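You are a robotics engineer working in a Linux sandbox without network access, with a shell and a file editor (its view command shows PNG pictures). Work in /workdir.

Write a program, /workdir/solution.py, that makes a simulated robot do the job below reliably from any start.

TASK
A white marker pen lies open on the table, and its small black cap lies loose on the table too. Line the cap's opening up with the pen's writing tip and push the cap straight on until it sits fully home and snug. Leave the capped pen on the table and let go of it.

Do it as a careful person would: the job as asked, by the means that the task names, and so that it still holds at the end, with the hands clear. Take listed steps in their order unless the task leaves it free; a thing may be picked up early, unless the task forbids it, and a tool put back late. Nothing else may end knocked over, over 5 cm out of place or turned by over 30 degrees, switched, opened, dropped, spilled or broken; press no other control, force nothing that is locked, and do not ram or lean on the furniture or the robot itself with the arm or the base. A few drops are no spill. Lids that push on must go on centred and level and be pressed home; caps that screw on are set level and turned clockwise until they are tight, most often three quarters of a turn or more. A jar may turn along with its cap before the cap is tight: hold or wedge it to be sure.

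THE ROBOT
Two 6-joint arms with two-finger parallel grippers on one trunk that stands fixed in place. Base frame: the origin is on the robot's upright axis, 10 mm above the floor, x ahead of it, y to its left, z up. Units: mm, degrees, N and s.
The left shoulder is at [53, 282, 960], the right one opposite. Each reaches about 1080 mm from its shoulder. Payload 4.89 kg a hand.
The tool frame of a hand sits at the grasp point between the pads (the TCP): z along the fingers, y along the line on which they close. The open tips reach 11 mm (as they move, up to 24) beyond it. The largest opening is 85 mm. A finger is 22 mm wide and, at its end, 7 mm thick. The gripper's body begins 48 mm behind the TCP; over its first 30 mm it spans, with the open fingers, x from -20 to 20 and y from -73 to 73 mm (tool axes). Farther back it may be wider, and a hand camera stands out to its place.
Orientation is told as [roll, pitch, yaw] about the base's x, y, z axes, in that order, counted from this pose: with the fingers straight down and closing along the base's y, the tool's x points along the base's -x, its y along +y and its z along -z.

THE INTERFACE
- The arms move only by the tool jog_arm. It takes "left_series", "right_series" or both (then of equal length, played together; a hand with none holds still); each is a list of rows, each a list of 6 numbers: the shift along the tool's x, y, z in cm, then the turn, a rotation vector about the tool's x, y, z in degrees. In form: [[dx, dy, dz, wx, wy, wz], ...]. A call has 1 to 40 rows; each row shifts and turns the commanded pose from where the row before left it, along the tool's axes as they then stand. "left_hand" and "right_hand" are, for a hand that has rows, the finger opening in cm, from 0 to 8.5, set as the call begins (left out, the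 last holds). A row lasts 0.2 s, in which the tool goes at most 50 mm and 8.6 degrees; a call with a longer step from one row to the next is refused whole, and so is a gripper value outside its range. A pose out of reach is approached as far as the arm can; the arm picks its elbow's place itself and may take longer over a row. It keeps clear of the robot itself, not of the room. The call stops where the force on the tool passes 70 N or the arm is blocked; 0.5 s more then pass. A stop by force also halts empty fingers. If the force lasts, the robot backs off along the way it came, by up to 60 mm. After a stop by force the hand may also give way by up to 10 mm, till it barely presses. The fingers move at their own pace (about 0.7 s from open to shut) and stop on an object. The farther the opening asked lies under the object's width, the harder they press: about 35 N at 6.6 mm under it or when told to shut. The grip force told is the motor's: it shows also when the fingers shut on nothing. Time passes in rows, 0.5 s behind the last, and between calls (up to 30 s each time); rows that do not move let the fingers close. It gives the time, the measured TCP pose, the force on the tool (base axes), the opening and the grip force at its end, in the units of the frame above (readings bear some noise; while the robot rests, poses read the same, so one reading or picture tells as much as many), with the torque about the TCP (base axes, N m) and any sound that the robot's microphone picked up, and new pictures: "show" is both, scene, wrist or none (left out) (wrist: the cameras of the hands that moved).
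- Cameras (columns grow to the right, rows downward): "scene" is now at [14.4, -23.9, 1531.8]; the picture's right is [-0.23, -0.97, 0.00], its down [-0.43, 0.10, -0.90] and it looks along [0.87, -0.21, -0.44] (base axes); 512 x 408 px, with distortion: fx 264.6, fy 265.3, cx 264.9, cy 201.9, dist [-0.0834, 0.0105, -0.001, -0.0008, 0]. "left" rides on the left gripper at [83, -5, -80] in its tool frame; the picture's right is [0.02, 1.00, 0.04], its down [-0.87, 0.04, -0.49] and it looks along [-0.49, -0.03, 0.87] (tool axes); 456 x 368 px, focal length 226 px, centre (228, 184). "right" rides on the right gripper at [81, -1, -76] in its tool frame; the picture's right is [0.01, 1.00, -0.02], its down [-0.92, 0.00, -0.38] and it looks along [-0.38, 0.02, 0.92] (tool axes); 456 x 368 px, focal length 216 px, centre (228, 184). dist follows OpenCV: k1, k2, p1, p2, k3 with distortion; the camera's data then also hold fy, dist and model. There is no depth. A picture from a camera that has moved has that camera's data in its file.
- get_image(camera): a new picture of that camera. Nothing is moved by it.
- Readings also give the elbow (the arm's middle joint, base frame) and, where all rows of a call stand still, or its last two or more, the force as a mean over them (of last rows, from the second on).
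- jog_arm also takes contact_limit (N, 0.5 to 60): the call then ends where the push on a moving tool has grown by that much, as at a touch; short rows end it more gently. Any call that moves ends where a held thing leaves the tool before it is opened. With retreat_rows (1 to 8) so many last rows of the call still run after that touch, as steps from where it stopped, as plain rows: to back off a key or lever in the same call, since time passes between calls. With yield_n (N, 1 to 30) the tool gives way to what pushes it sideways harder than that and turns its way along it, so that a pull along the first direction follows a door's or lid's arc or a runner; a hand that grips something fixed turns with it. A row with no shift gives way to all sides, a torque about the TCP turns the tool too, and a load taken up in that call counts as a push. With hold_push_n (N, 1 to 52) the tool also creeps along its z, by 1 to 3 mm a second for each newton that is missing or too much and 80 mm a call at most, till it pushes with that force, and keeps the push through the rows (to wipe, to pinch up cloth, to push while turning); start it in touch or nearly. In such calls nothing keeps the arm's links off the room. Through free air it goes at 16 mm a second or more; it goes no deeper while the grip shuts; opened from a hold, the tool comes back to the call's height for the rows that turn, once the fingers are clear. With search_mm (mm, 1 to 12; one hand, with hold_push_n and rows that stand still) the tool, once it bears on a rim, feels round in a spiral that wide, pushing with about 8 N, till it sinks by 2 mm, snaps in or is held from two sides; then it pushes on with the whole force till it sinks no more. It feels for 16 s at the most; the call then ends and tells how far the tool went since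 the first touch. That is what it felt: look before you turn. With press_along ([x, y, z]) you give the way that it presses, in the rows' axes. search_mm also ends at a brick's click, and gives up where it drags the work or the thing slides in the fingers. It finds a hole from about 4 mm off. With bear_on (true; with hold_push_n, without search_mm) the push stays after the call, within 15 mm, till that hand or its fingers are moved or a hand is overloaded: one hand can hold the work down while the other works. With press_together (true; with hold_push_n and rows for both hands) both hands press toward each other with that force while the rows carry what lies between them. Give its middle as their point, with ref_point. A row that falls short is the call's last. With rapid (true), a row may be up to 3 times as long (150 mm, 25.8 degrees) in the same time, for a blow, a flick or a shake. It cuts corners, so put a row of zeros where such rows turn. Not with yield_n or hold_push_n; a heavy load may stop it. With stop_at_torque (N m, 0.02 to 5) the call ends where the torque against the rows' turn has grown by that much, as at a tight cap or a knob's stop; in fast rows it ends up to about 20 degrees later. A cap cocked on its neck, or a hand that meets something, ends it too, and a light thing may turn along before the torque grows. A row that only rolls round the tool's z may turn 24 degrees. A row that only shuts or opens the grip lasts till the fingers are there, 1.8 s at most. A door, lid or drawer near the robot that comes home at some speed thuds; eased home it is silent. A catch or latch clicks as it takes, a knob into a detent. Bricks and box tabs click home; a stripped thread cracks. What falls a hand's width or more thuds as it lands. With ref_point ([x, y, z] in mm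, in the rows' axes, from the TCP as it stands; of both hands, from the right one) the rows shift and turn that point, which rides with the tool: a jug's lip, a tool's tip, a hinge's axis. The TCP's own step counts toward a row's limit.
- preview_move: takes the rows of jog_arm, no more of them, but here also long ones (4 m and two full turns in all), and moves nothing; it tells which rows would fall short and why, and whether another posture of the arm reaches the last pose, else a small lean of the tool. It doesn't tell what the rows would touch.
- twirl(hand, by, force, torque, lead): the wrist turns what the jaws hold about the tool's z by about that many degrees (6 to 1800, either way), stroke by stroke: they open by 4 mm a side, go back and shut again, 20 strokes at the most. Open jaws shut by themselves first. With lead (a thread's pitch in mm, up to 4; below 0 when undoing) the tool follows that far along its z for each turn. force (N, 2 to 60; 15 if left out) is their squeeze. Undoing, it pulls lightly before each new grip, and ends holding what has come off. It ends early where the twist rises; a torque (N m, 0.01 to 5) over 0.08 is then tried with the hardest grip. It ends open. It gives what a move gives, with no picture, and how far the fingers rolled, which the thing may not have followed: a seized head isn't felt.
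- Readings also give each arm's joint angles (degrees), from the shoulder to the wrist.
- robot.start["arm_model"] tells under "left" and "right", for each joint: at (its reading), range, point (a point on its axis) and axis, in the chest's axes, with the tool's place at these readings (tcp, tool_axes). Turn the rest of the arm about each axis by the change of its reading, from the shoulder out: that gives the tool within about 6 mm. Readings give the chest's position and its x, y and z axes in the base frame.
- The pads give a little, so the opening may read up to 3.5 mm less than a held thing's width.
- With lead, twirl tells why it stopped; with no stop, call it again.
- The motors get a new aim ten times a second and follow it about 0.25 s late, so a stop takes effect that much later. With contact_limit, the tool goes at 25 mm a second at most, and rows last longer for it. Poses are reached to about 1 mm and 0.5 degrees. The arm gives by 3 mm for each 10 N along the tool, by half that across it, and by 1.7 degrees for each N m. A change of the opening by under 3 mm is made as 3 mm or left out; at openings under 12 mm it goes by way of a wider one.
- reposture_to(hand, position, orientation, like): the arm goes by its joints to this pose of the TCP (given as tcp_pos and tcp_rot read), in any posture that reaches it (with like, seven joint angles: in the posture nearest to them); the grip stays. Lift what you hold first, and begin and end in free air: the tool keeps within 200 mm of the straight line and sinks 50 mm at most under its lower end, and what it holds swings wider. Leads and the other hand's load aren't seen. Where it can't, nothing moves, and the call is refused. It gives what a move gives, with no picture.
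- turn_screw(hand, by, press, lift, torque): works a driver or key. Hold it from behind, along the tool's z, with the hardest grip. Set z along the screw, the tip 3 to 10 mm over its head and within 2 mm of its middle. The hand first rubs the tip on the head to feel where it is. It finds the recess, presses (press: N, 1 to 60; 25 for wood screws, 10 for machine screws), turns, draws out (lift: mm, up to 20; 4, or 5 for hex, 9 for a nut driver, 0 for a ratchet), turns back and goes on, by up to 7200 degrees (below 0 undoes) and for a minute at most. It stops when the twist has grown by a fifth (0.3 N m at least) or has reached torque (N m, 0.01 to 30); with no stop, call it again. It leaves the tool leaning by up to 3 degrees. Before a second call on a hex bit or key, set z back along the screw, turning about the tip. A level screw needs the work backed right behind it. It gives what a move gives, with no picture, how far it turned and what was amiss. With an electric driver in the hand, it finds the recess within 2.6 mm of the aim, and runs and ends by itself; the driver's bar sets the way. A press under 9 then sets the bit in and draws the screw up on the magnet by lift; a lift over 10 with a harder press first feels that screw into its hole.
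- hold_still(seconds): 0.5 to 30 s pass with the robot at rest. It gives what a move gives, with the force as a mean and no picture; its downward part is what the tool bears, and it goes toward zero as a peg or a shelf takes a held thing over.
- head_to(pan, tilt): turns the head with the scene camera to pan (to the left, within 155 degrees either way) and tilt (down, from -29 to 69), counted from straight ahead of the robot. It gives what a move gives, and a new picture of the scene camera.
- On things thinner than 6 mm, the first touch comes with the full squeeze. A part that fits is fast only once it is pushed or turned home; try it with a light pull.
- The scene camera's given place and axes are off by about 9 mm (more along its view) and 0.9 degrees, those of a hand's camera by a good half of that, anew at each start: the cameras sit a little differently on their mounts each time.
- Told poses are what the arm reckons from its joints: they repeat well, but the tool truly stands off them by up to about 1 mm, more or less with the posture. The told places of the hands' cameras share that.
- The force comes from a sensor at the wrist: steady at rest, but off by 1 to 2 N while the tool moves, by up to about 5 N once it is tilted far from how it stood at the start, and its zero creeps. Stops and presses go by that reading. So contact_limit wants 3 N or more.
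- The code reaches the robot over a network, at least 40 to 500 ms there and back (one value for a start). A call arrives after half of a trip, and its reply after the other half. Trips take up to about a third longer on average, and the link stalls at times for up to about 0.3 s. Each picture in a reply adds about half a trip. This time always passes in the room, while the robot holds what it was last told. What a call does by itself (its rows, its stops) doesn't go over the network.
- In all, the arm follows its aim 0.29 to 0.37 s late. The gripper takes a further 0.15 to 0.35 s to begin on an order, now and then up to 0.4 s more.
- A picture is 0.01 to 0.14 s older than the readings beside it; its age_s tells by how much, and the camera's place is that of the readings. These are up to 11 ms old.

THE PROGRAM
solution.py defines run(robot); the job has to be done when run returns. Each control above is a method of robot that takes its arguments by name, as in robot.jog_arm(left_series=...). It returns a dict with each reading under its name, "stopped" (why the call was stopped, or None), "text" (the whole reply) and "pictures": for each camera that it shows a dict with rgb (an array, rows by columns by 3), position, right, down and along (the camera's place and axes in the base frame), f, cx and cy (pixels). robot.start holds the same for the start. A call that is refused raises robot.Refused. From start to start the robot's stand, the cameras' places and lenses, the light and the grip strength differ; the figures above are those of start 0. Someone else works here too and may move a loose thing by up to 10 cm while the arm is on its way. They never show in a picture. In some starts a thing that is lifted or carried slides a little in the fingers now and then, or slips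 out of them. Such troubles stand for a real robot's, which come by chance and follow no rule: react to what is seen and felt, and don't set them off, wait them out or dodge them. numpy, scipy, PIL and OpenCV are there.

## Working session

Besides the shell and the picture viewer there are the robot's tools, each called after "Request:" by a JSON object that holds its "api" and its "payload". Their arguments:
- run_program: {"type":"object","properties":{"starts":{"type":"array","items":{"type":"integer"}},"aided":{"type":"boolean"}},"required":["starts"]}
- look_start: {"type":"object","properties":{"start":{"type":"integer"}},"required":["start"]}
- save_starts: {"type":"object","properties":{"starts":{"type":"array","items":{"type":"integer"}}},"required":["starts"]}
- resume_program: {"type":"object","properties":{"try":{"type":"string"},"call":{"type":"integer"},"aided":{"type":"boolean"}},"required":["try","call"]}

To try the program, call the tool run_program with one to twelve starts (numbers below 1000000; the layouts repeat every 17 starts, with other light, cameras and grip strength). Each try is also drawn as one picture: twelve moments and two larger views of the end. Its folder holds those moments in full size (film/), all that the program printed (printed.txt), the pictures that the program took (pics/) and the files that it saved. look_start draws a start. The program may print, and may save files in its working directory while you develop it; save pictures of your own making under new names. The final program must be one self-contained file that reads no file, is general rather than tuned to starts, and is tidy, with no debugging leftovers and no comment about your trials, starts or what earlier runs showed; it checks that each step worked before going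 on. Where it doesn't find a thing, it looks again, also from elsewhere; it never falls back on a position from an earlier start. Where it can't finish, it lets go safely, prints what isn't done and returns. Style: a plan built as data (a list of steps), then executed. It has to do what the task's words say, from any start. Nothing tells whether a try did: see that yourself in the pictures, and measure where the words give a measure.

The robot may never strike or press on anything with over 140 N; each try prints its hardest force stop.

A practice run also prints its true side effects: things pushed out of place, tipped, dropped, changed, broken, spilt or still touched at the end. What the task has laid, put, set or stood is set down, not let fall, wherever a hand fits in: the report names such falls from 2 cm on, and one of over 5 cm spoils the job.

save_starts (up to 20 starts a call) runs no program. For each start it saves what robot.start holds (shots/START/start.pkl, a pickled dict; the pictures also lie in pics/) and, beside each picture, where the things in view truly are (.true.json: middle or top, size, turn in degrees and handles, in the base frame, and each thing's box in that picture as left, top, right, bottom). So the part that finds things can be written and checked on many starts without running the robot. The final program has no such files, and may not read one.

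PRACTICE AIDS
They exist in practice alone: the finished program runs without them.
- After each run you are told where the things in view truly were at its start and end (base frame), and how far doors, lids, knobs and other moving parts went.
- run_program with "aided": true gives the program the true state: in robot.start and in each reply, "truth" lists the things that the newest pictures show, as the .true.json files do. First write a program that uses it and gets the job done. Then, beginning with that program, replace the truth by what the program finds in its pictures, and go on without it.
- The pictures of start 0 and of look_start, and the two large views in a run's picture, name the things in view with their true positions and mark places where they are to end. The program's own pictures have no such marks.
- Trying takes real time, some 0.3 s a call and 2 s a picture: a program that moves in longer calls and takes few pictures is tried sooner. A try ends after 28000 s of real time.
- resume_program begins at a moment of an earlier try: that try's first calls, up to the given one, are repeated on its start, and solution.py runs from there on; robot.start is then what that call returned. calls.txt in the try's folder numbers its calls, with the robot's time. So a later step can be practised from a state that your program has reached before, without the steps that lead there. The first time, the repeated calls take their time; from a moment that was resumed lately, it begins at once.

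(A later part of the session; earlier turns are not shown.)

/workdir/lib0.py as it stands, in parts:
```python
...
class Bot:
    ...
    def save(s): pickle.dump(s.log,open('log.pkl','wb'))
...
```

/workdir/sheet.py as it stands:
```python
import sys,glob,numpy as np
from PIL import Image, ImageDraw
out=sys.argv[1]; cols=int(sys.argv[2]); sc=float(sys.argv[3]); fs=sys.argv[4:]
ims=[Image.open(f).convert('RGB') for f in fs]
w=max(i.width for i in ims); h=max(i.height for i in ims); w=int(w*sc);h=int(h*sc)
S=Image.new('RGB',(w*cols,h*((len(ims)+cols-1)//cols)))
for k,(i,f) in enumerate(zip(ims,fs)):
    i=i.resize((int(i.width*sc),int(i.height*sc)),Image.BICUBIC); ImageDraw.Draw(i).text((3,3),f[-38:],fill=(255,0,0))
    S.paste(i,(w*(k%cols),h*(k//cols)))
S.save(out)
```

```bash
cd /workdir; head -8 runs/004_start0/printed.txt; ls runs/004_start0/pics runs/003_start0/pics | grep png | tr '\n' ' '; cat > crop.py <<'EOF'
import sys,numpy as np
from PIL import Image, ImageDraw
# crop.py out cols size file:x,y,r[:gain] ...
out=sys.argv[1]; cols=int(sys.argv[2]); n=int(sys.argv[3]); it=sys.argv[4:]
S=Image.new('RGB',(n*cols,n*((len(it)+cols-1)//cols)))
for k,s in enumerate(it):
    p=s.split(':'); x,y,r=map(int,p[1].split(',')); g=float(p[2]) if len(p)>2 else 1
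    a=np.array(Image.open(p[0]).convert('RGB').crop((x-r,y-r,x+r,y+r)).resize((n,n),Image.BICUBIC))/255.
    i=Image.fromarray((a**(1/g)*255).astype('uint8')); ImageDraw.Draw(i).text((3,3),p[0][-38:],fill=(255,0,0))
    S.paste(i,(n*(k%cols),n*(k//cols)))
S.save(out)
EOF
A=runs/003_start0/pics; python3 crop.py my/a.png 3 480 $A/010_right.png:230,215,50:1.5 $A/010_left.png:240,285,50:2 $A/009_left.png:240,290,50:2 $(ls $A/*right.png | tail -1):230,215,50:1.5 $(for f in $(ls runs/004_start0/pics/*right.png | tail -2); do echo $f:230,215,50:1.5; done)
```

```text
2 ax 23.5 dist 84.6 (array([780.,  22., 845.]), array([780., -24., 872.]), np.float64(53.3), 61, 60) ['heard: snap']
2 ax 25.2 dist 84.6 (array([781.,  23., 845.]), array([781., -24., 871.]), np.float64(53.7), 61, 60) []
2 ax 27.9 dist 84.6 (array([781.,  24., 845.]), array([781., -23., 871.]), np.float64(53.7), 61, 60) []
2 ax 30.2 dist 84.2 (array([781.,  25., 844.]), array([781., -22., 870.]), np.float64(53.7), 61, 60) []
2 ax 32.2 dist 84.2 (array([781.,  26., 843.]), array([781., -21., 870.]), np.float64(54.2), 60, 60) []
2 ax 32.7 dist 82.8 (array([781.,  27., 843.]), array([781., -20., 869.]), np.float64(53.7), 60, 60) []
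2 ax 33.1 dist 81.2 (array([781.,  27., 842.]), array([781., -19., 870.]), np.float64(53.9), 59, 60) []
2 ax 27.7 dist 74.1 (array([780.,  25., 843.]), array([781., -21., 870.]), np.float64(53.3), 59, 60) []
000_left.png 000_right.png 000_scene.png 001_left.png 001_right.png 002_left.png 002_right.png 006_left.png 006_right.png 008_left.png 008_right.png 009_left.png 009_right.png 009_scene.png 010_left.png 010_right.png 010_scene.png 017_right.png 022_right.png 024_right.png 028_right.png 030_right.png 041_right.png 063_right.png 
```

View /workdir/my/a.png

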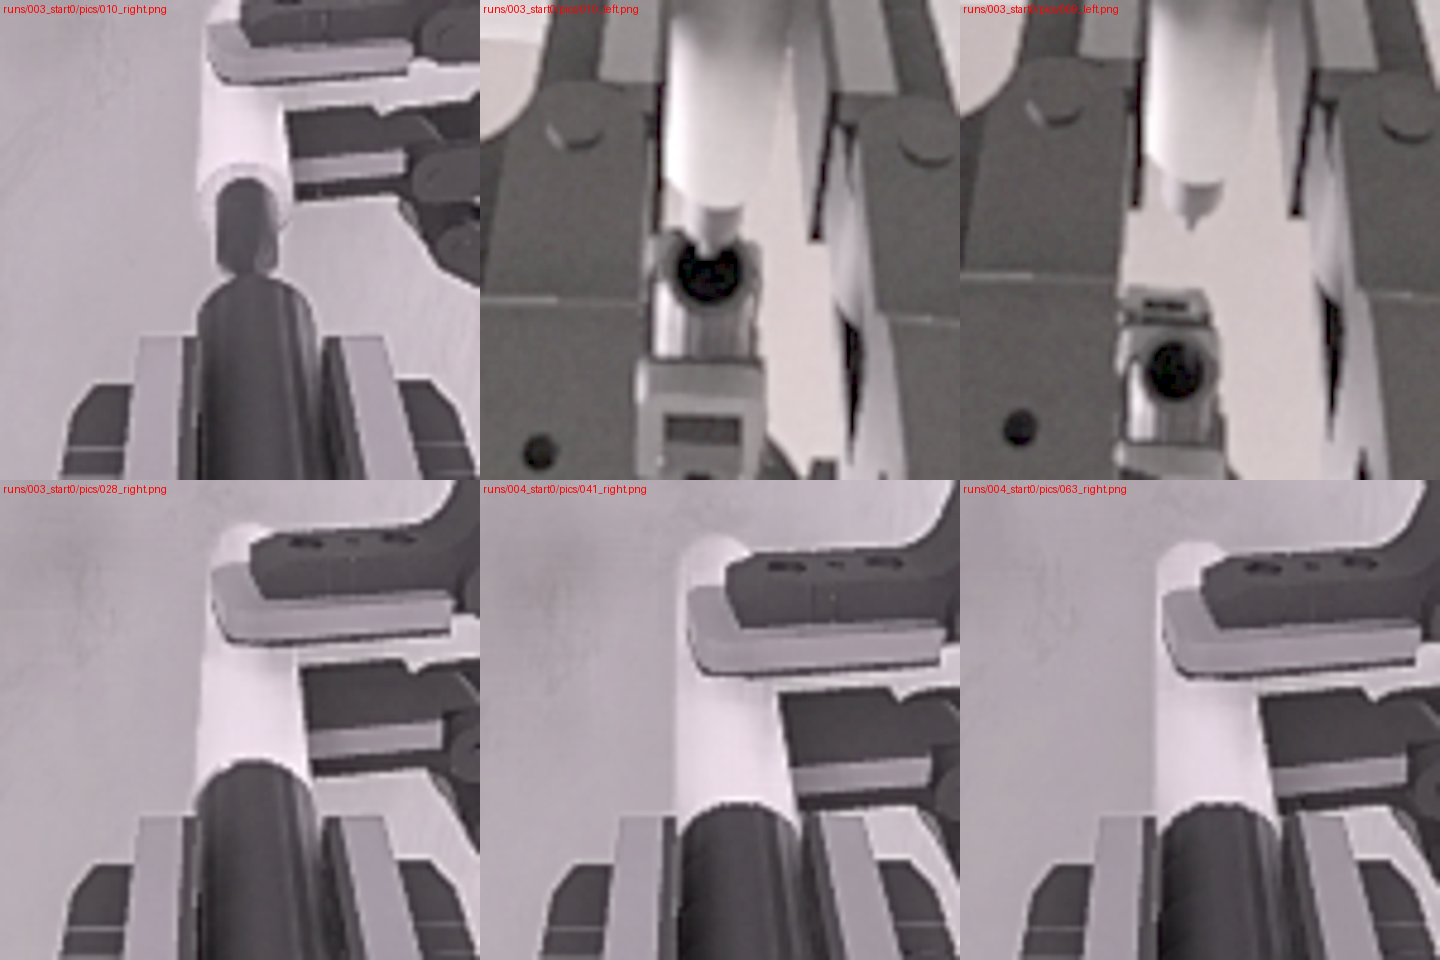

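```bash
cd /workdir; cat > lib1.py <<'EOF'
import numpy as np, pickle
from scipy.spatial.transform import Rotation as Rot
np.set_printoptions(precision=1,suppress=True,linewidth=200)
R0=np.diag([-1.,1.,-1.]); Z=np.array([0,0,1.])
def rpy(r): return Rot.from_euler('xyz',r,degrees=True).as_matrix()@R0
def hd(y): return np.array([np.cos(np.radians(y)),np.sin(np.radians(y)),0])
def truth(o): return {t['name']:t for t in o.get('truth',[])}
def extra(o): return [l for l in o['text'].split('\n') if not l.startswith(('left_','right_','chest','head ','time','left joints','right joints'))]
def rel(o):
    T=truth(o)
    s=' '.join(f"{k[7:]} {t['centre']} y{t['yaw']} t{t['tilt']}" for k,t in T.items())
    if len(T)==2: s+=' D%.1f'%np.linalg.norm(np.array(T['marker pen']['centre'])-T['marker cap']['centre'])
    return s
def pinch(lean,depth):
    t=np.radians(max(abs(lean),1)); s=1 if lean<0 else -1
    a=-depth*np.tan(t); b=min(depth/np.tan(t),22/np.cos(t)+a); m=(a+b)/2
    return np.array([s*(11-m*np.cos(t)-depth*np.sin(t)),0,24+m*np.sin(t)-depth*np.cos(t)])
def P(point,yaw,lean,tool=(0,0,0)):
    r=[0,lean,yaw]; return np.r_[np.array(point)-rpy(r)@tool,r]
class Bot:
    def __init__(s,robot):
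        s.r=robot; s.st=dict(robot.start); s.log=[robot.start]; s.aim={h:s.meas(h) for h in('left','right')}
    def meas(s,h): return np.r_[s.st[h+'_tcp_pos'],s.st[h+'_tcp_rot']]
    def move(s,goals,step=35,tag='',quiet=False,**kw):
        n=1
        for h,g in goals.items():
            d=g-s.aim[h]; n=max(n,np.linalg.norm(d[:3])/step,np.linalg.norm(d[3:])/7)
        n=int(min(40,np.ceil(n))); a={}
        for h,g in goals.items():
            w=np.linspace(s.aim[h],g,n+1)
            a[h+'_series']=[np.r_[rpy(u[3:]).T@(v-u)[:3]/10,Rot.from_matrix(rpy(u[3:]).T@rpy(v[3:])).as_rotvec(degrees=True)].tolist() for u,v in zip(w,w[1:])]
        o=s.r.jog_arm(**a,**kw); s.st.update(o); o['tag']=tag; s.log.append(o)
        for h,g in goals.items():
            s.aim[h]=s.meas(h) if o['stopped'] else g.copy()
            if not quiet: print(tag,round(o['time_s'],1),h[0],s.meas(h),'err',s.meas(h)-g,'F',o[h+'_force'],'gap',o[h+'_finger_gap'],o[h+'_grasp_force'])
        if not quiet and (extra(o) or kw.get('show')): print('    ',[e[:90] for e in extra(o)],rel(o))
        return o
    def by(s,d,**kw): return s.move({h:s.aim[h]+np.r_[v,0,0,0] for h,v in d.items()},**kw)
    def grip(s,g,**kw): return s.by({h:Z*0 for h in g},**{h+'_hand':v/10 for h,v in g.items()},**kw)
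    def save(s): pickle.dump(s.log,open('log.pkl','wb'))
def up(h): return np.array([0,0,h,0,0,0.])
EOF
cat lib1.py > solution.py; cat >> solution.py <<'EOF'
def run(robot):
    b=Bot(robot)
    try: go(b,robot)
    finally: b.save()
def go(b,robot):
    T=truth(robot.start)
    pen=np.array(T['marker pen']['centre']); cap=np.array(T['marker cap']['centre']); tz=cap[2]-20
    LL=-15
    b.move({h:np.r_[b.aim[h][:3],0,-15,0] for h in b.aim},show='wrist',tag='survey')
    yaw=T['marker pen']['yaw']+90
    gL=P(pen-hd(yaw)*25,yaw,LL,pinch(LL,6.8)); gR=P(cap+Z*5,0,-35,pinch(55,10))
    o=b.move({'left':gL+up(60),'right':gR+up(70)},left_hand=3.5,right_hand=4,show='both',tag='hover')
    T=truth(o); pen=np.array(T['marker pen']['centre']); cap=np.array(T['marker cap']['centre']); yaw=T['marker pen']['yaw']+90
    gL=P(pen-hd(yaw)*25,yaw,LL,pinch(LL,6.8)); gR=P(cap+Z*5,0,-35,pinch(55,10))
    b.move({'left':gL+up(30),'right':gR+up(45)})
    b.move({'left':gL+up(5),'right':gR},step=12,tag='down')
    b.by({'left':-Z*10},step=1.2,contact_limit=3.5,tag='touch')
    b.by({'left':Z*1.5})
    b.grip({'left':0,'right':0},show='wrist',tag='shut')
    b.by({'left':Z*25,'right':Z*25},step=12,tag='lift')
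    W=np.array([790,(pen[1]+cap[1])/2,tz+8])   # nib
    pL=P(W+[0,86.5,0],-90,LL,pinch(LL,6.8)); pR=P(W+[0,-50,0],-90,55,pinch(55,10))
    b.move({'left':pL+up(25),'right':pR+up(30)},show='both',tag='carry')
    b.move({'left':pL+up(4),'right':pR+up(7)},step=12)
    b.by({'left':-Z*10},step=1.2,contact_limit=3.5,tag='touch')
    b.by({'right':-Z*12},step=1.2,contact_limit=3.5,tag='touch')
    b.by({'left':Z*.7,'right':Z*.7})
    b.grip({'right':22},tag='open',show='wrist')
    b.grip({'right':35},tag='open')
    o=b.move({'right':P(W+[0,-50,40],-90,28,pinch(28,6.8))},show='wrist',tag='look')
    cap=np.array(truth(o)['marker cap']['centre'])
    gR=P(cap+[0,-3,0],-90,28,pinch(28,6.8))
    b.move({'right':gR+up(5)},step=12)
    b.by({'right':-Z*10},step=1.2,contact_limit=3.5,tag='touch')
    b.by({'right':Z*1.5})
    b.grip({'right':0},tag='shut')
    b.by({'right':[b.meas('left')[0]-b.meas('right')[0],0,0]},tag='line',show='wrist')
    b.by({'right':[0,70,0]},step=3,contact_limit=7,tag='slide',show='wrist')
    out=[]
    b.by({'right':[0,5,0]},step=3,tag='firm')
    b.by({'right':[0,-15,0]},step=3,tag='pull',show='wrist')
    b.by({'right':[0,10,0]},step=2,contact_limit=3.5,tag='slide')
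    b.by({'right':[0,-2,0]})
    b.grip({'left':22,'right':22},tag='open')
    b.grip({'left':35,'right':35},tag='open')
    o=b.by({'left':Z*35,'right':Z*35},step=12,show='wrist',tag='look2')
    T=truth(o); pen=np.array(T['marker pen']['centre']); cap=np.array(T['marker cap']['centre'])
    fL=P(pen+[0,61.5+6,0],-90,-15,[-11,0,24]); fR=P(cap+[0,-26,0],-90,15,[11,0,24])
    b.move({'left':fL+up(35),'right':fR+up(35)},left_hand=0,right_hand=0,step=12)
    b.move({'left':fL,'right':fR},step=8,tag='fists',show='both')
    b.by({'left':[0,-6,0],'right':[0,6,0]},step=2)
    snap=None
    for i in range(22):
        o=b.by({'left':[0,-1,0],'right':[0,1,0]},quiet=True)
        print(i,o['right_force'],o['left_force'],round(o['left_tcp_pos'][1]-o['right_tcp_pos'][1],1),extra(o),rel(o))
        if extra(o): snap=o['right_force'][1]
        if o['right_force'][1]<-42: break
    b.by({'left':[0,30,0],'right':[0,-30,0]},step=3)
    o=b.by({'left':Z*50,'right':Z*50},step=12,show='wrist',tag='end')
    print('SNAP',snap)
EOF
```

```text
(no output)
```

Request:
{"api": "run_program", "payload": {"starts": [1], "aided": true}}

```text
start 1: the program ran to its end; ended at 92 s after 54 calls; force stops 0; side effects: marker was pushed out of place; picture: runs/005_start1/film.png
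truly, at the start (base frame, mm): marker pen middle [856.0, 30.0, 814.0], turned -92.0 degrees; marker cap middle [782.0, -156.0, 826.0], turned -134.0 degrees
truly, at the end (base frame, mm): marker pen middle [785.0, 2.0, 814.0], turned -1.0 degrees; marker cap middle [785.0, -54.0, 814.0], turned -177.0 degrees
 814.0] y-180.0 t90 D54.0
5 [-0.1, -9.8, -0.2] [-0.5, 10.5, -0.4] 168.7 [] pen [787.0, 1.0, 814.0] y-1.0 t90 cap [786.0, -54.0, 814.0] y-179.0 t90 D55.0
6 [-0.3, -11.2, -0.6] [-0.3, 12.6, -0.8] 168.2 [] pen [785.0, 1.0, 814.0] y-3.0 t90 cap [784.0, -54.0, 814.0] y-175.0 t90 D55.0
7 [-0.4, -12.7, -0.5] [0.0, 13.7, -1.3] 167.9 [] pen [785.0, 1.0, 814.0] y-4.0 t90 cap [785.0, -53.0, 814.0] y-174.0 t91 D54.0
8 [-0.7, -15.2, -0.4] [0.4, 15.9, 0.2] 167.6 [] pen [785.0, 1.0, 814.0] y-3.0 t90 cap [785.0, -54.0, 814.0] y-174.0 t91 D55.0
9 [0.1, -18.0, -0.1] [-0.2, 19.0, -1.0] 167.1 [] pen [786.0, 1.0, 814.0] y-3.0 t90 cap [785.0, -53.0, 814.0] y-175.0 t90 D54.0
10 [-0.4, -20.7, -0.3] [0.0, 21.0, -0.8] 167.0 [] pen [785.0, 1.0, 814.0] y-2.0 t90 cap [785.0, -53.0, 814.0] y-175.0 t90 D54.0
11 [-0.3, -23.5, 0.0] [-0.6, 23.5, 0.5] 166.8 [] pen [786.0, 1.0, 814.0] y-3.0 t90 cap [785.0, -53.0, 814.0] y-175.0 t90 D54.0
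12 [-0.7, -25.8, 0.2] [-0.1, 25.8, 0.6] 166.7 [] pen [786.0, 1.0, 814.0] y-3.0 t90 cap [785.0, -53.0, 814.0] y-175.0 t90 D54.0
13 [-0.7, -28.4, 0.5] [-0.1, 28.2, 0.8] 166.6 [] pen [786.0, 1.0, 814.0] y-3.0 t90 cap [785.0, -53.0, 814.0] y-175.0 t90 D54.0
14 [-0.8, -31.0, 0.4] [-0.2, 30.6, 0.5] 166.4 [] pen [786.0, 1.0, 814.0] y-3.0 t90 cap [785.0, -53.0, 814.0] y-175.0 t90 D54.0
15 [-1.1, -33.0, 0.1] [-0.3, 33.0, 0.8] 166.6 [] pen [786.0, 1.0, 814.0] y-2.0 t90 cap [786.0, -53.0, 814.0] y-175.0 t90 D54.0
16 [-0.3, -36.3, 2.3] [0.0, 37.3, 0.7] 166.5 [] pen [786.0, 1.0, 814.0] y-3.0 t90 cap [786.0, -53.0, 814.0] y-175.0 t90 D54.0
17 [-0.8, -38.7, 2.2] [-0.4, 39.8, 0.9] 166.3 [] pen [787.0, 1.0, 814.0] y-3.0 t90 cap [786.0, -53.0, 814.0] y-175.0 t90 D54.0
18 [-1.0, -41.0, 2.3] [-0.3, 39.9, 0.8] 166.3 [] pen [787.0, 1.0, 814.0] y-3.0 t90 cap [786.0, -53.0, 814.0] y-175.0 t90 D54.0
19 [-2.2, -43.6, 2.5] [0.9, 44.2, 0.7] 166.0 [] pen [787.0, 1.0, 814.0] y-3.0 t90 cap [786.0, -53.0, 814.0] y-175.0 t90 D54.0
 89.4 l [790.2  91.5 835.    0.2 -14.4 -90.1] err [ 0.2  1.2  0.7  0.2  0.6 -0.1] F [0.9, 0.3, -0.6] gap 0.0 61.1
 89.4 r [ 790.2 -101.5  833.7    0.1   15.2  -90. ] err [-0.8  0.3 -0.6  0.1  0.2  0. ] F [0.1, 0.1, 0.1] gap 0.0 57.7
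end 91.3 l [790.1  90.8 884.7   0.2 -14.4 -90.1] err [ 0.1  0.5  0.4  0.2  0.6 -0.1] F [0.4, 0.1, -1.8] gap 0.0 60.5
end 91.3 r [ 790.1 -101.6  883.8    0.1   15.1  -90. ] err [-0.9  0.2 -0.5  0.1  0.1  0. ] F [-0.3, 0.3, -0.4] gap 0.0 57.4
     [] pen [785.0, 2.0, 814.0] y-1.0 t90 cap [785.0, -54.0, 814.0] y-177.0 t90 D56.0
SNAP None
```

```bash
cd /workdir; head -62 runs/005_start1/printed.txt | sed -E 's/ +/ /g' | cut -c1-190; python3 sheet.py my/a.png 4 0.85 $(ls runs/005_start1/pics/*t.png | tail -n +3 | head -20)
```

```text
survey 1.4 l [ 536.2 161.2 1036. -0.1 -15.1 0.1] err [-0.4 0.1 0.5 -0.1 -0.1 0.1] F [1.1, 0.7, -0.3] gap 85.1 0.0
survey 1.4 r [ 652.9 -343.5 1111. -0.1 -15.1 0. ] err [-0.4 -0.1 0.8 -0.1 -0.1 0. ] F [-0.5, 0.6, -0.1] gap 85.1 0.1
 [] pen [856.0, 30.0, 814.0] y-92.0 t90 cap [782.0, -156.0, 826.0] y-134.0 t0 D200.5
hover 4.6 l [825.8 31.7 893. -0.1 -15. -1.8] err [-0.1 0.6 -0.2 -0.1 0. 0.2] F [0.8, 1.2, -0.7] gap 35.6 0.0
hover 4.6 r [ 769.5 -156.2 910.8 -0.2 -34.9 -0.1] err [ 0.3 -0.2 0.1 -0.2 0.1 -0.1] F [-0.9, 0.3, 0.8] gap 40.3 0.0
 [] pen [856.0, 30.0, 814.0] y-92.0 t90 cap [782.0, -156.0, 826.0] y-134.0 t0 D200.5
 6.1 l [825.8 31.7 863.4 -0.2 -15.1 -1.8] err [-0.1 0.6 0.2 -0.2 -0.1 0.2] F [1.1, 0.0, 0.0] gap 35.6 0.1
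 6.1 r [ 769.3 -156.1 885.8 -0.1 -35. -0.1] err [ 0.1 -0.1 0.1 -0.1 0. -0.1] F [0.5, 1.2, 2.0] gap 40.3 0.0
down 7.8 l [825.6 31.9 838.4 -0.2 -15.1 -1.8] err [-0.3 0.8 0.2 -0.2 -0.1 0.2] F [0.1, 0.9, 0.5] gap 35.3 0.1
down 7.8 r [ 769.3 -155.9 840.7 -0.1 -35. -0.1] err [ 0.1 0.1 -0. -0.1 0. -0.1] F [0.3, 1.1, 0.3] gap 40.3 0.1
touch 10.6 l [825.7 31.9 830. -0.1 -15.2 -1.8] err [-0.2 0.8 1.8 -0.1 -0.2 0.2] F [0.2, 1.1, 3.5] gap 35.6 0.3
 11.7 l [825.7 31.9 830. -0.1 -15.1 -1.8] err [-0.2 0.8 0.3 -0.1 -0.1 0.2] F [0.8, 0.9, 2.7] gap 35.6 0.3
shut 13.7 l [825.8 32.3 831.1 0. -15.1 -1.9] err [-0.1 1.2 1.4 0. -0.1 0.1] F [0.0, 2.9, 5.7] gap 15.5 81.8
shut 13.7 r [ 769.1 -155.9 840.8 -0.1 -35. -0.1] err [-0.1 0.1 0.1 -0.1 0. -0.1] F [0.4, 1.4, 0.5] gap 15.5 81.9
 [] pen [856.0, 30.0, 814.0] y-92.0 t90 cap [783.0, -156.0, 826.0] y-134.0 t0 D200.2
lift 15.4 l [826.1 31.5 854.6 -0.1 -15.1 -1.8] err [ 0.2 0.4 -0.1 -0.1 -0.1 0.2] F [0.6, 1.0, -0.5] gap 15.5 81.6
lift 15.4 r [ 769. -156.1 865.7 -0.1 -35. -0.1] err [-0.2 -0.1 -0. -0.1 0. -0.1] F [0.0, 1.0, 0.5] gap 15.5 82.1
carry 20.2 l [790.4 28.9 857.7 0. -14.9 -89.8] err [ 0.4 0.2 -0.5 0. 0.1 0.2] F [-0.2, -0.3, -1.1] gap 15.5 81.8
carry 20.2 r [ 790.3 -123.1 856.3 -0.3 54.9 -90.3] err [ 0.3 -0.4 -0.5 -0.3 -0.1 -0.3] F [0.1, 0.7, 0.3] gap 15.5 81.5
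 [] pen [791.0, -2.0, 834.0] y150.0 t95 cap [791.0, -108.0, 844.0] y180.0 t90 D106.5
 21.9 l [790.4 28.8 838.7 0.1 -15.4 -89.9] err [ 0.4 0.1 1.5 0.1 -0.4 0.1] F [-0.6, 1.1, 3.3] gap 15.5 81.6
 21.9 r [ 790.2 -123. 834. -0.3 54.9 -90.2] err [ 0.2 -0.3 0.2 -0.3 -0.1 -0.2] F [0.4, 2.0, -0.4] gap 15.5 81.9
touch 24.3 l [790.4 29.9 834.2 0.1 -15.4 -89.8] err [ 0.4 1.2 7. 0.1 -0.4 0.2] F [0.4, -0.1, -1.0] gap 15.5 81.5
 ['stopped in row 9 (left hand): the force on the tool changed by as much as was asked; the c'] pen [791.0, -1.0, 814.0] y-180.0 t90 cap [791.0, -108.0, 821.0] y180.0 t90 D107.2
touch 26.6 r [ 790.6 -123.1 828.1 -0.2 54.9 -90.2] err [ 0.6 -0.4 6.3 -0.2 -0.1 -0.2] F [0.0, 2.4, 1.5] gap 15.5 81.6
 ['stopped in row 8 (right hand): the force on the tool changed by as much as was asked; the '] pen [791.0, -1.0, 814.0] y177.0 t90 cap [791.0, -108.0, 815.0] y180.0 t90 D107.0
 27.9 l [790.4 29.5 835.4 0.2 -14.9 -89.9] err [ 0. -0.4 0.5 0.1 0.5 -0.1] F [0.0, 0.2, -1.2] gap 15.5 81.7
 27.9 r [ 790.6 -123.1 828.8 -0.3 54.9 -90.3] err [ 0. 0. -0. -0.1 0. -0.1] F [0.6, 1.7, 0.5] gap 15.5 81.5
open 29.5 r [ 790.6 -123.1 828.8 -0.3 54.9 -90.2] err [ 0. 0. -0. -0.1 0. 0. ] F [0.4, 1.6, 0.3] gap 22.4 0.5
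 [] pen [791.0, -1.0, 814.0] y177.0 t90 cap [791.0, -107.0, 814.0] y180.0 t90 D106.0
open 31.1 r [ 790.6 -123.1 828.8 -0.3 54.9 -90.2] err [ 0. 0. -0. -0.1 0. 0. ] F [0.3, 1.6, 0.6] gap 35.6 0.0
look 32.9 r [ 789.6 -118.9 873.7 -0.1 28.1 -90. ] err [-0.4 0.2 0.1 -0.1 0.1 0. ] F [-0.6, 1.6, 0.1] gap 35.6 0.1
 [] pen [791.0, -1.0, 814.0] y177.0 t90 cap [791.0, -107.0, 814.0] y180.0 t90 D106.0
 34.5 r [ 790.6 -116.2 838.7 -0.1 28.1 -90. ] err [-0.4 -0.1 0.1 -0.1 0.1 0. ] F [-0.3, 1.2, -0.2] gap 35.6 0.1
touch 37.4 r [ 790.4 -116. 830.9 -0.1 28.1 -90. ] err [-0.6 0.1 2.3 -0.1 0.1 0. ] F [0.0, 1.4, 0.5] gap 35.6 0.0
 ['stopped in row 9 (right hand): the force on the tool changed by as much as was asked; the '] pen [791.0, -1.0, 814.0] y177.0 t90 cap [791.0, -107.0, 814.0] y180.0 t90 D106.0
 38.6 r [ 790.3 -115.9 831.6 -0.1 28.1 -90. ] err [-0.1 0.1 -0.8 0. 0. 0. ] F [0.1, 1.0, -0.3] gap 35.6 0.0
shut 40.3 r [ 790.3 -115.9 831.8 -0.1 28.1 -90. ] err [-0.1 0.1 -0.6 0. 0. 0. ] F [0.5, 1.3, 0.1] gap 15.5 81.5
line 41.4 r [ 790.3 -115.9 831.8 -0.1 28.1 -90. ] err [-0.2 0.1 -0.6 0. 0. 0. ] F [0.3, 1.1, 0.2] gap 15.5 81.4
 [] pen [791.0, -1.0, 814.0] y177.0 t90 cap [791.0, -108.0, 814.0] y-180.0 t90 D107.0
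slide 46.6 r [791.4 -61.6 831.9 -0.1 27.8 -90.1] err [ 0.9 -15.6 -0.5 0. -0.3 -0.1] F [0.2, 0.0, 0.1] gap 15.5 81.2
 ['stopped in row 21 (right hand): the force on the tool changed by as much as was asked; the'] pen [792.0, 2.0, 814.0] y175.0 t91 cap [792.0, -53.0, 814.0] y180.0 t90 D55.0
firm 48.0 r [791.5 -59.2 832.2 -0.1 27.6 -90.2] err [ 0.1 -2.6 0.3 0. -0.2 -0.1] F [0.3, -5.5, -0.6] gap 15.5 81.7
pull 50.0 r [790.5 -71.7 831.8 -0.1 27.8 -90.1] err [-0.9 -0.1 -0.1 0. 0. 0. ] F [1.0, 0.7, -0.2] gap 15.5 81.6
 [] pen [791.0, 2.0, 814.0] y175.0 t91 cap [791.0, -63.0, 814.0] y180.0 t90 D65.0
slide 52.0 r [790.8 -62. 832. -0.1 27.8 -90.1] err [-0.6 -0.4 0.1 0. 0. 0. ] F [0.6, 0.3, 0.3] gap 15.5 81.8
 53.2 r [790.9 -63.6 831.8 -0.1 27.9 -90.1] err [-0.5 -0. -0.1 0. 0.1 0. ] F [0.5, 0.2, 0.7] gap 15.5 82.2
open 54.7 l [790.8 31.9 835.2 0.2 -14.6 -89.8] err [0.4 2. 0.3 0.1 0.8 0. ] F [0.2, 0.5, -0.7] gap 22.4 0.0
open 54.7 r [790.8 -63.8 831.8 -0.2 27.8 -90.1] err [-0.6 -0.2 -0.1 -0.1 0. 0. ] F [0.0, 0.0, 0.9] gap 22.4 0.0
open 56.2 l [790.8 31.8 835.2 0.2 -14.6 -89.8] err [0.4 1.9 0.3 0.1 0.8 0. ] F [0.0, 0.5, -0.8] gap 35.3 0.1
open 56.2 r [790.8 -63.8 831.8 -0.2 27.8 -90.1] err [-0.6 -0.2 -0.1 -0.1 0. 0. ] F [0.2, 0.2, 0.9] gap 35.3 0.2
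look2 57.8 l [791.1 31.4 869.6 0.2 -14.6 -89.8] err [ 0.7 1.5 -0.3 0.1 0.8 0. ] F [0.9, 0.7, -1.2] gap 35.3 0.1
look2 57.8 r [790.7 -63.8 866.8 -0.1 27.8 -90.1] err [-0.7 -0.2 -0.1 0. 0. 0. ] F [0.2, 0.9, -0.5] gap 35.3 0.1
 [] pen [790.0, 2.0, 814.0] y0.0 t90 cap [791.0, -55.0, 814.0] y-180.0 t90 D57.0
 60.0 l [790.5 88. 870.2 0.3 -14.3 -89.8] err [0.5 1.7 0.9 0.3 0.7 0.2] F [0.3, 0.5, -0.9] gap 0.0 60.5
 60.0 r [790.2 -98.1 869.3 0.2 15.3 -90. ] err [-0.8 -0.3 -0. 0.2 0.3 0. ] F [-0.3, 0.9, 0.1] gap 0.0 57.8
fists 61.9 l [790.1 87.9 835.2 0.3 -14.2 -89.8] err [0.1 1.6 0.9 0.3 0.8 0.2] F [0.1, 0.8, -0.6] gap 0.0 60.9
fists 61.9 r [790.2 -98.1 833.7 0.1 15.2 -90. ] err [-0.8 -0.3 -0.6 0.1 0.2 0. ] F [0.2, 0.7, 0.2] gap 0.0 57.9
 [] pen [790.0, 2.0, 814.0] y0.0 t90 cap [791.0, -55.0, 814.0] y-180.0 t90 D57.0
 63.8 l [790.7 82. 834.9 0.3 -14.2 -89.8] err [0.7 1.7 0.6 0.3 0.8 0.2] F [0.1, 0.6, -0.3] gap 0.0 60.9
 63.8 r [790.7 -92.2 833.8 0.1 15.1 -90. ] err [-0.3 -0.4 -0.5 0.1 0.1 0. ] F [-0.3, -0.1, 0.2] gap 0.0 58.2
0 [-0.6, 0.3, -0.2] [-0.3, 1.0, -0.6] 172.4 [] pen [790.0, 2.0, 814.0] y1.0 t90 cap [789.0, -54.0, 814.0] y175.0 t90 D56.0
```

View /workdir/my/a.png

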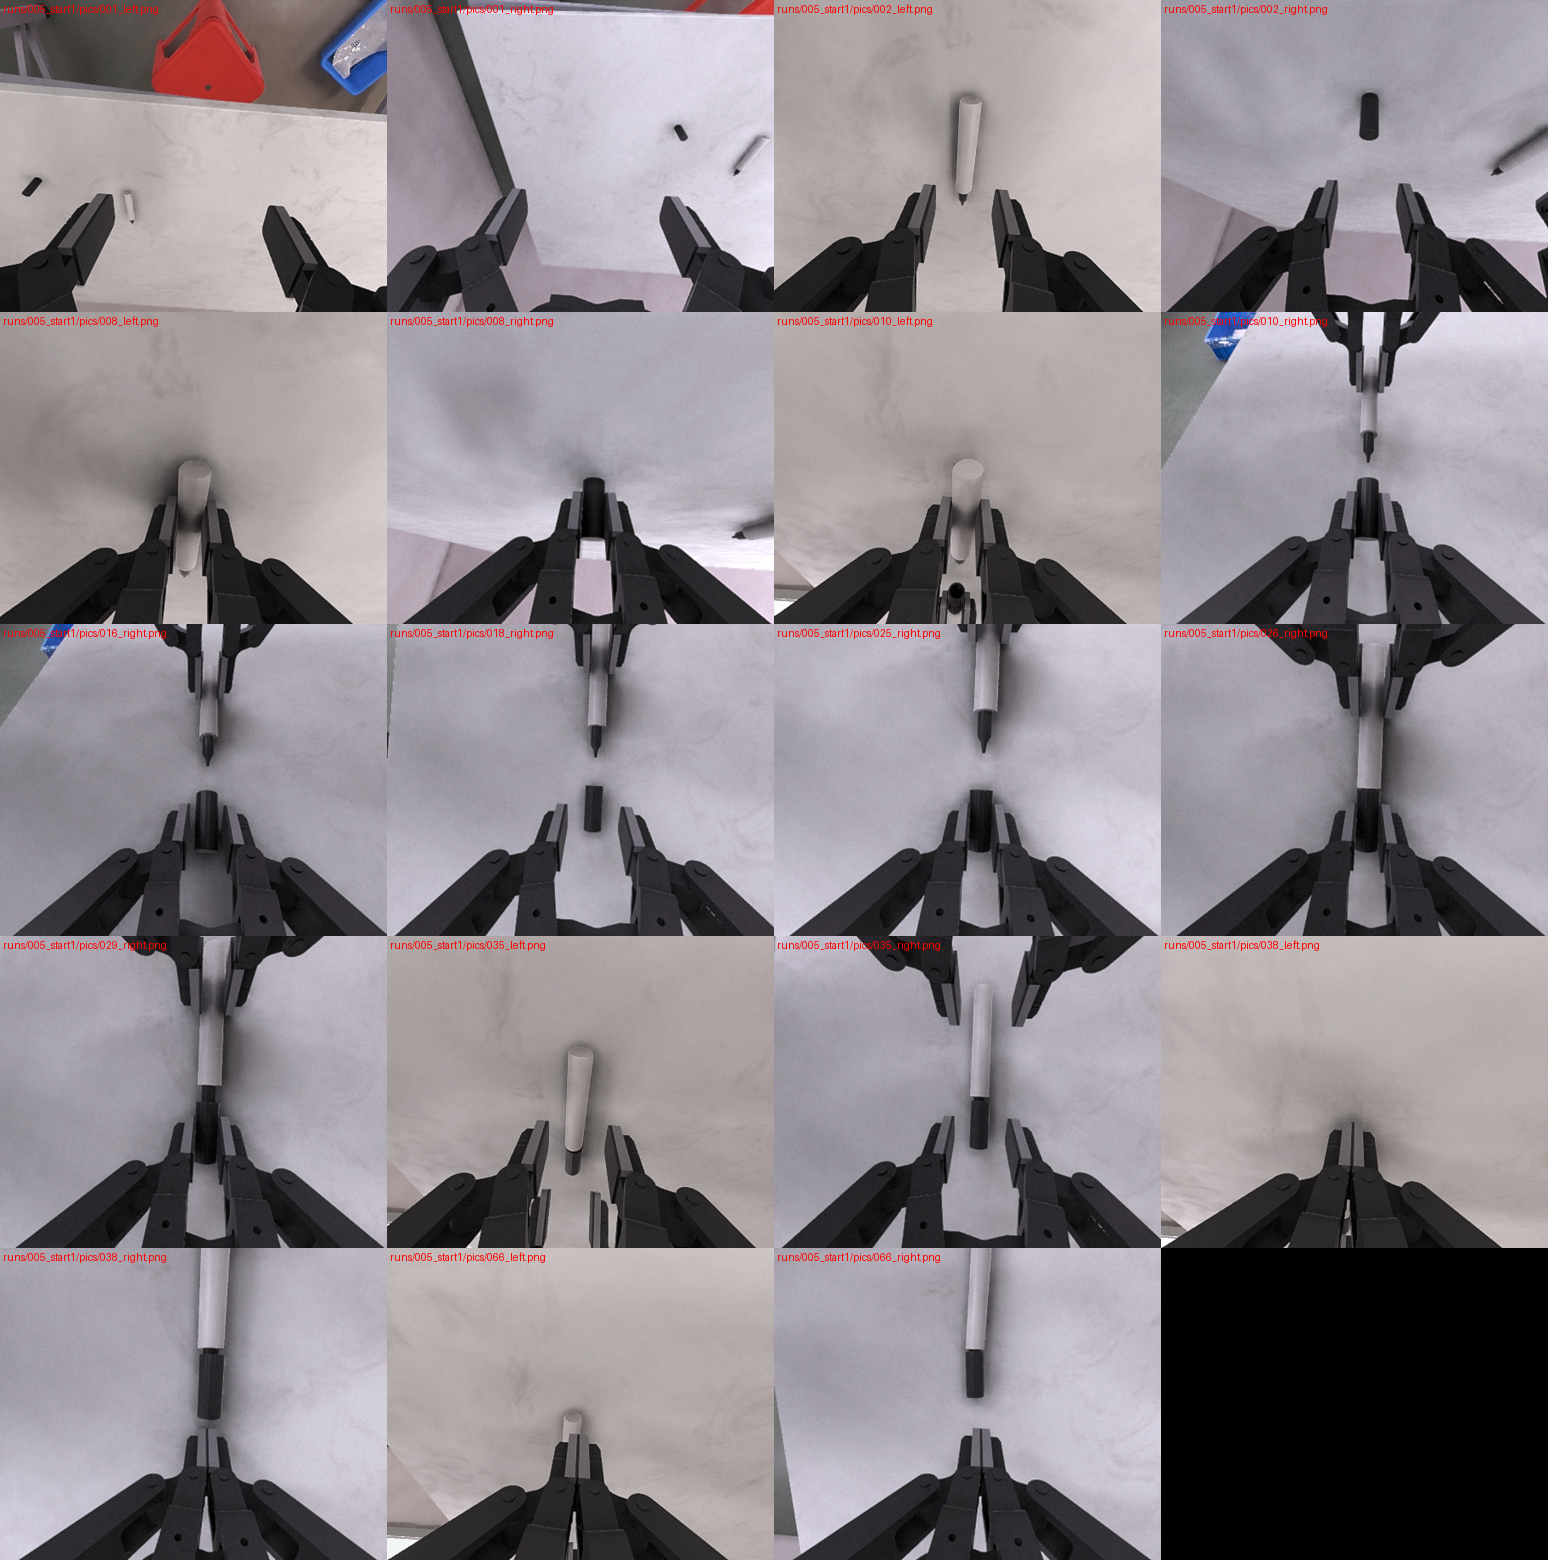

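```bash
cd /workdir; cat lib1.py > solution.py; cat >> solution.py <<'EOF'
def run(robot):
    b=Bot(robot)
    try: go(b,robot)
    finally: b.save()
def go(b,robot):
    T=truth(robot.start)
    pen=np.array(T['marker pen']['centre']); cap=np.array(T['marker cap']['centre']); tz=cap[2]-20
    LL=-15
    b.move({h:np.r_[b.aim[h][:3],0,-15,0] for h in b.aim},show='wrist',tag='survey')
    yaw=T['marker pen']['yaw']+90
    gL=P(pen-hd(yaw)*25,yaw,LL,pinch(LL,6.8)); gR=P(cap+Z*5,0,-35,pinch(55,10))
    o=b.move({'left':gL+up(70),'right':gR+up(70)},left_hand=3.5,right_hand=4,show='wrist',tag='hover')
    T=truth(o); pen=np.array(T['marker pen']['centre']); cap=np.array(T['marker cap']['centre']); yaw=T['marker pen']['yaw']+90
    gL=P(pen-hd(yaw)*25,yaw,LL,pinch(LL,6.8)); gR=P(cap+Z*5,0,-35,pinch(55,10))
    b.move({'left':gL+up(30),'right':gR+up(45)})
    b.move({'left':gL+up(4),'right':gR},step=12,tag='down')
    b.by({'left':-Z*14},step=1.2,contact_limit=3.5,tag='touch')
    b.by({'left':Z*2})
    b.grip({'left':0,'right':0},tag='shut')
    o=b.by({'left':Z*25,'right':Z*25},step=12,tag='lift'); print(rel(o))
    W=np.array([790,(pen[1]+cap[1])/2,tz+8])   # nib
    pL=P(W+[0,86.5,0],-90,LL,pinch(LL,6.8)); pR=P(W+[0,-50,0],-90,55,pinch(55,10))
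    o=b.move({'left':pL+up(25),'right':pR+up(30)},tag='carry'); print(rel(o))
    b.move({'left':pL+up(8),'right':pR+up(7)},step=12)
    b.move({'left':pL},step=2)
    b.by({'right':-Z*14},step=1.2,contact_limit=3.5,tag='touch')
    b.by({'right':Z*.7})
    b.grip({'right':35},tag='open')
    o=b.move({'right':P(W+[0,-50,40],-90,22,pinch(22,6.8))},show='wrist',tag='look')
    cap=np.array(truth(o)['marker cap']['centre'])
    gR=P(cap+[0,0,0],-90,22,pinch(22,6.8))
    b.move({'right':gR+up(4)},step=12)
    b.by({'right':-Z*14},step=1.2,contact_limit=3.5,tag='touch')
    b.by({'right':Z*2})
    o=b.grip({'right':0},tag='shut'); G=o['right_grasp_force'],o['left_grasp_force']
    b.by({'right':[b.meas('left')[0]-b.meas('right')[0],0,0]},tag='line',show='wrist')
    b.by({'right':[0,75,0]},step=3,contact_limit=6,tag='slide')
    snap=None; F=[];d0=None
    for i in range(30):
        o=b.by({'left':[0,-1,0],'right':[0,1,0]},quiet=True)
        d=o['left_tcp_pos'][1]-o['right_tcp_pos'][1]; d0=d0 or d
        print(i,o['right_force'],o['left_force'],round(d,1),extra(o),rel(o))
        F.append(-o['right_force'][1])
        if extra(o): snap=F[-2:]
        if F[-1]>50 or d0-d>7: break
    k=min(F[-1]*.42,20)
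    b.by({'left':[0,k,0],'right':[0,-k,0]},step=3,tag='relax',show='wrist')
    b.grip({'left':35,'right':35})
    o=b.by({'left':Z*50,'right':Z*50},step=12,show='wrist',tag='end')
    print('.'*1500)
    print('SNAP',snap,'max',max(F),'grip',G,rel(o))
EOF
sed -i "/'\.'\*1500/d" solution.py
```

```text
(no output)
```

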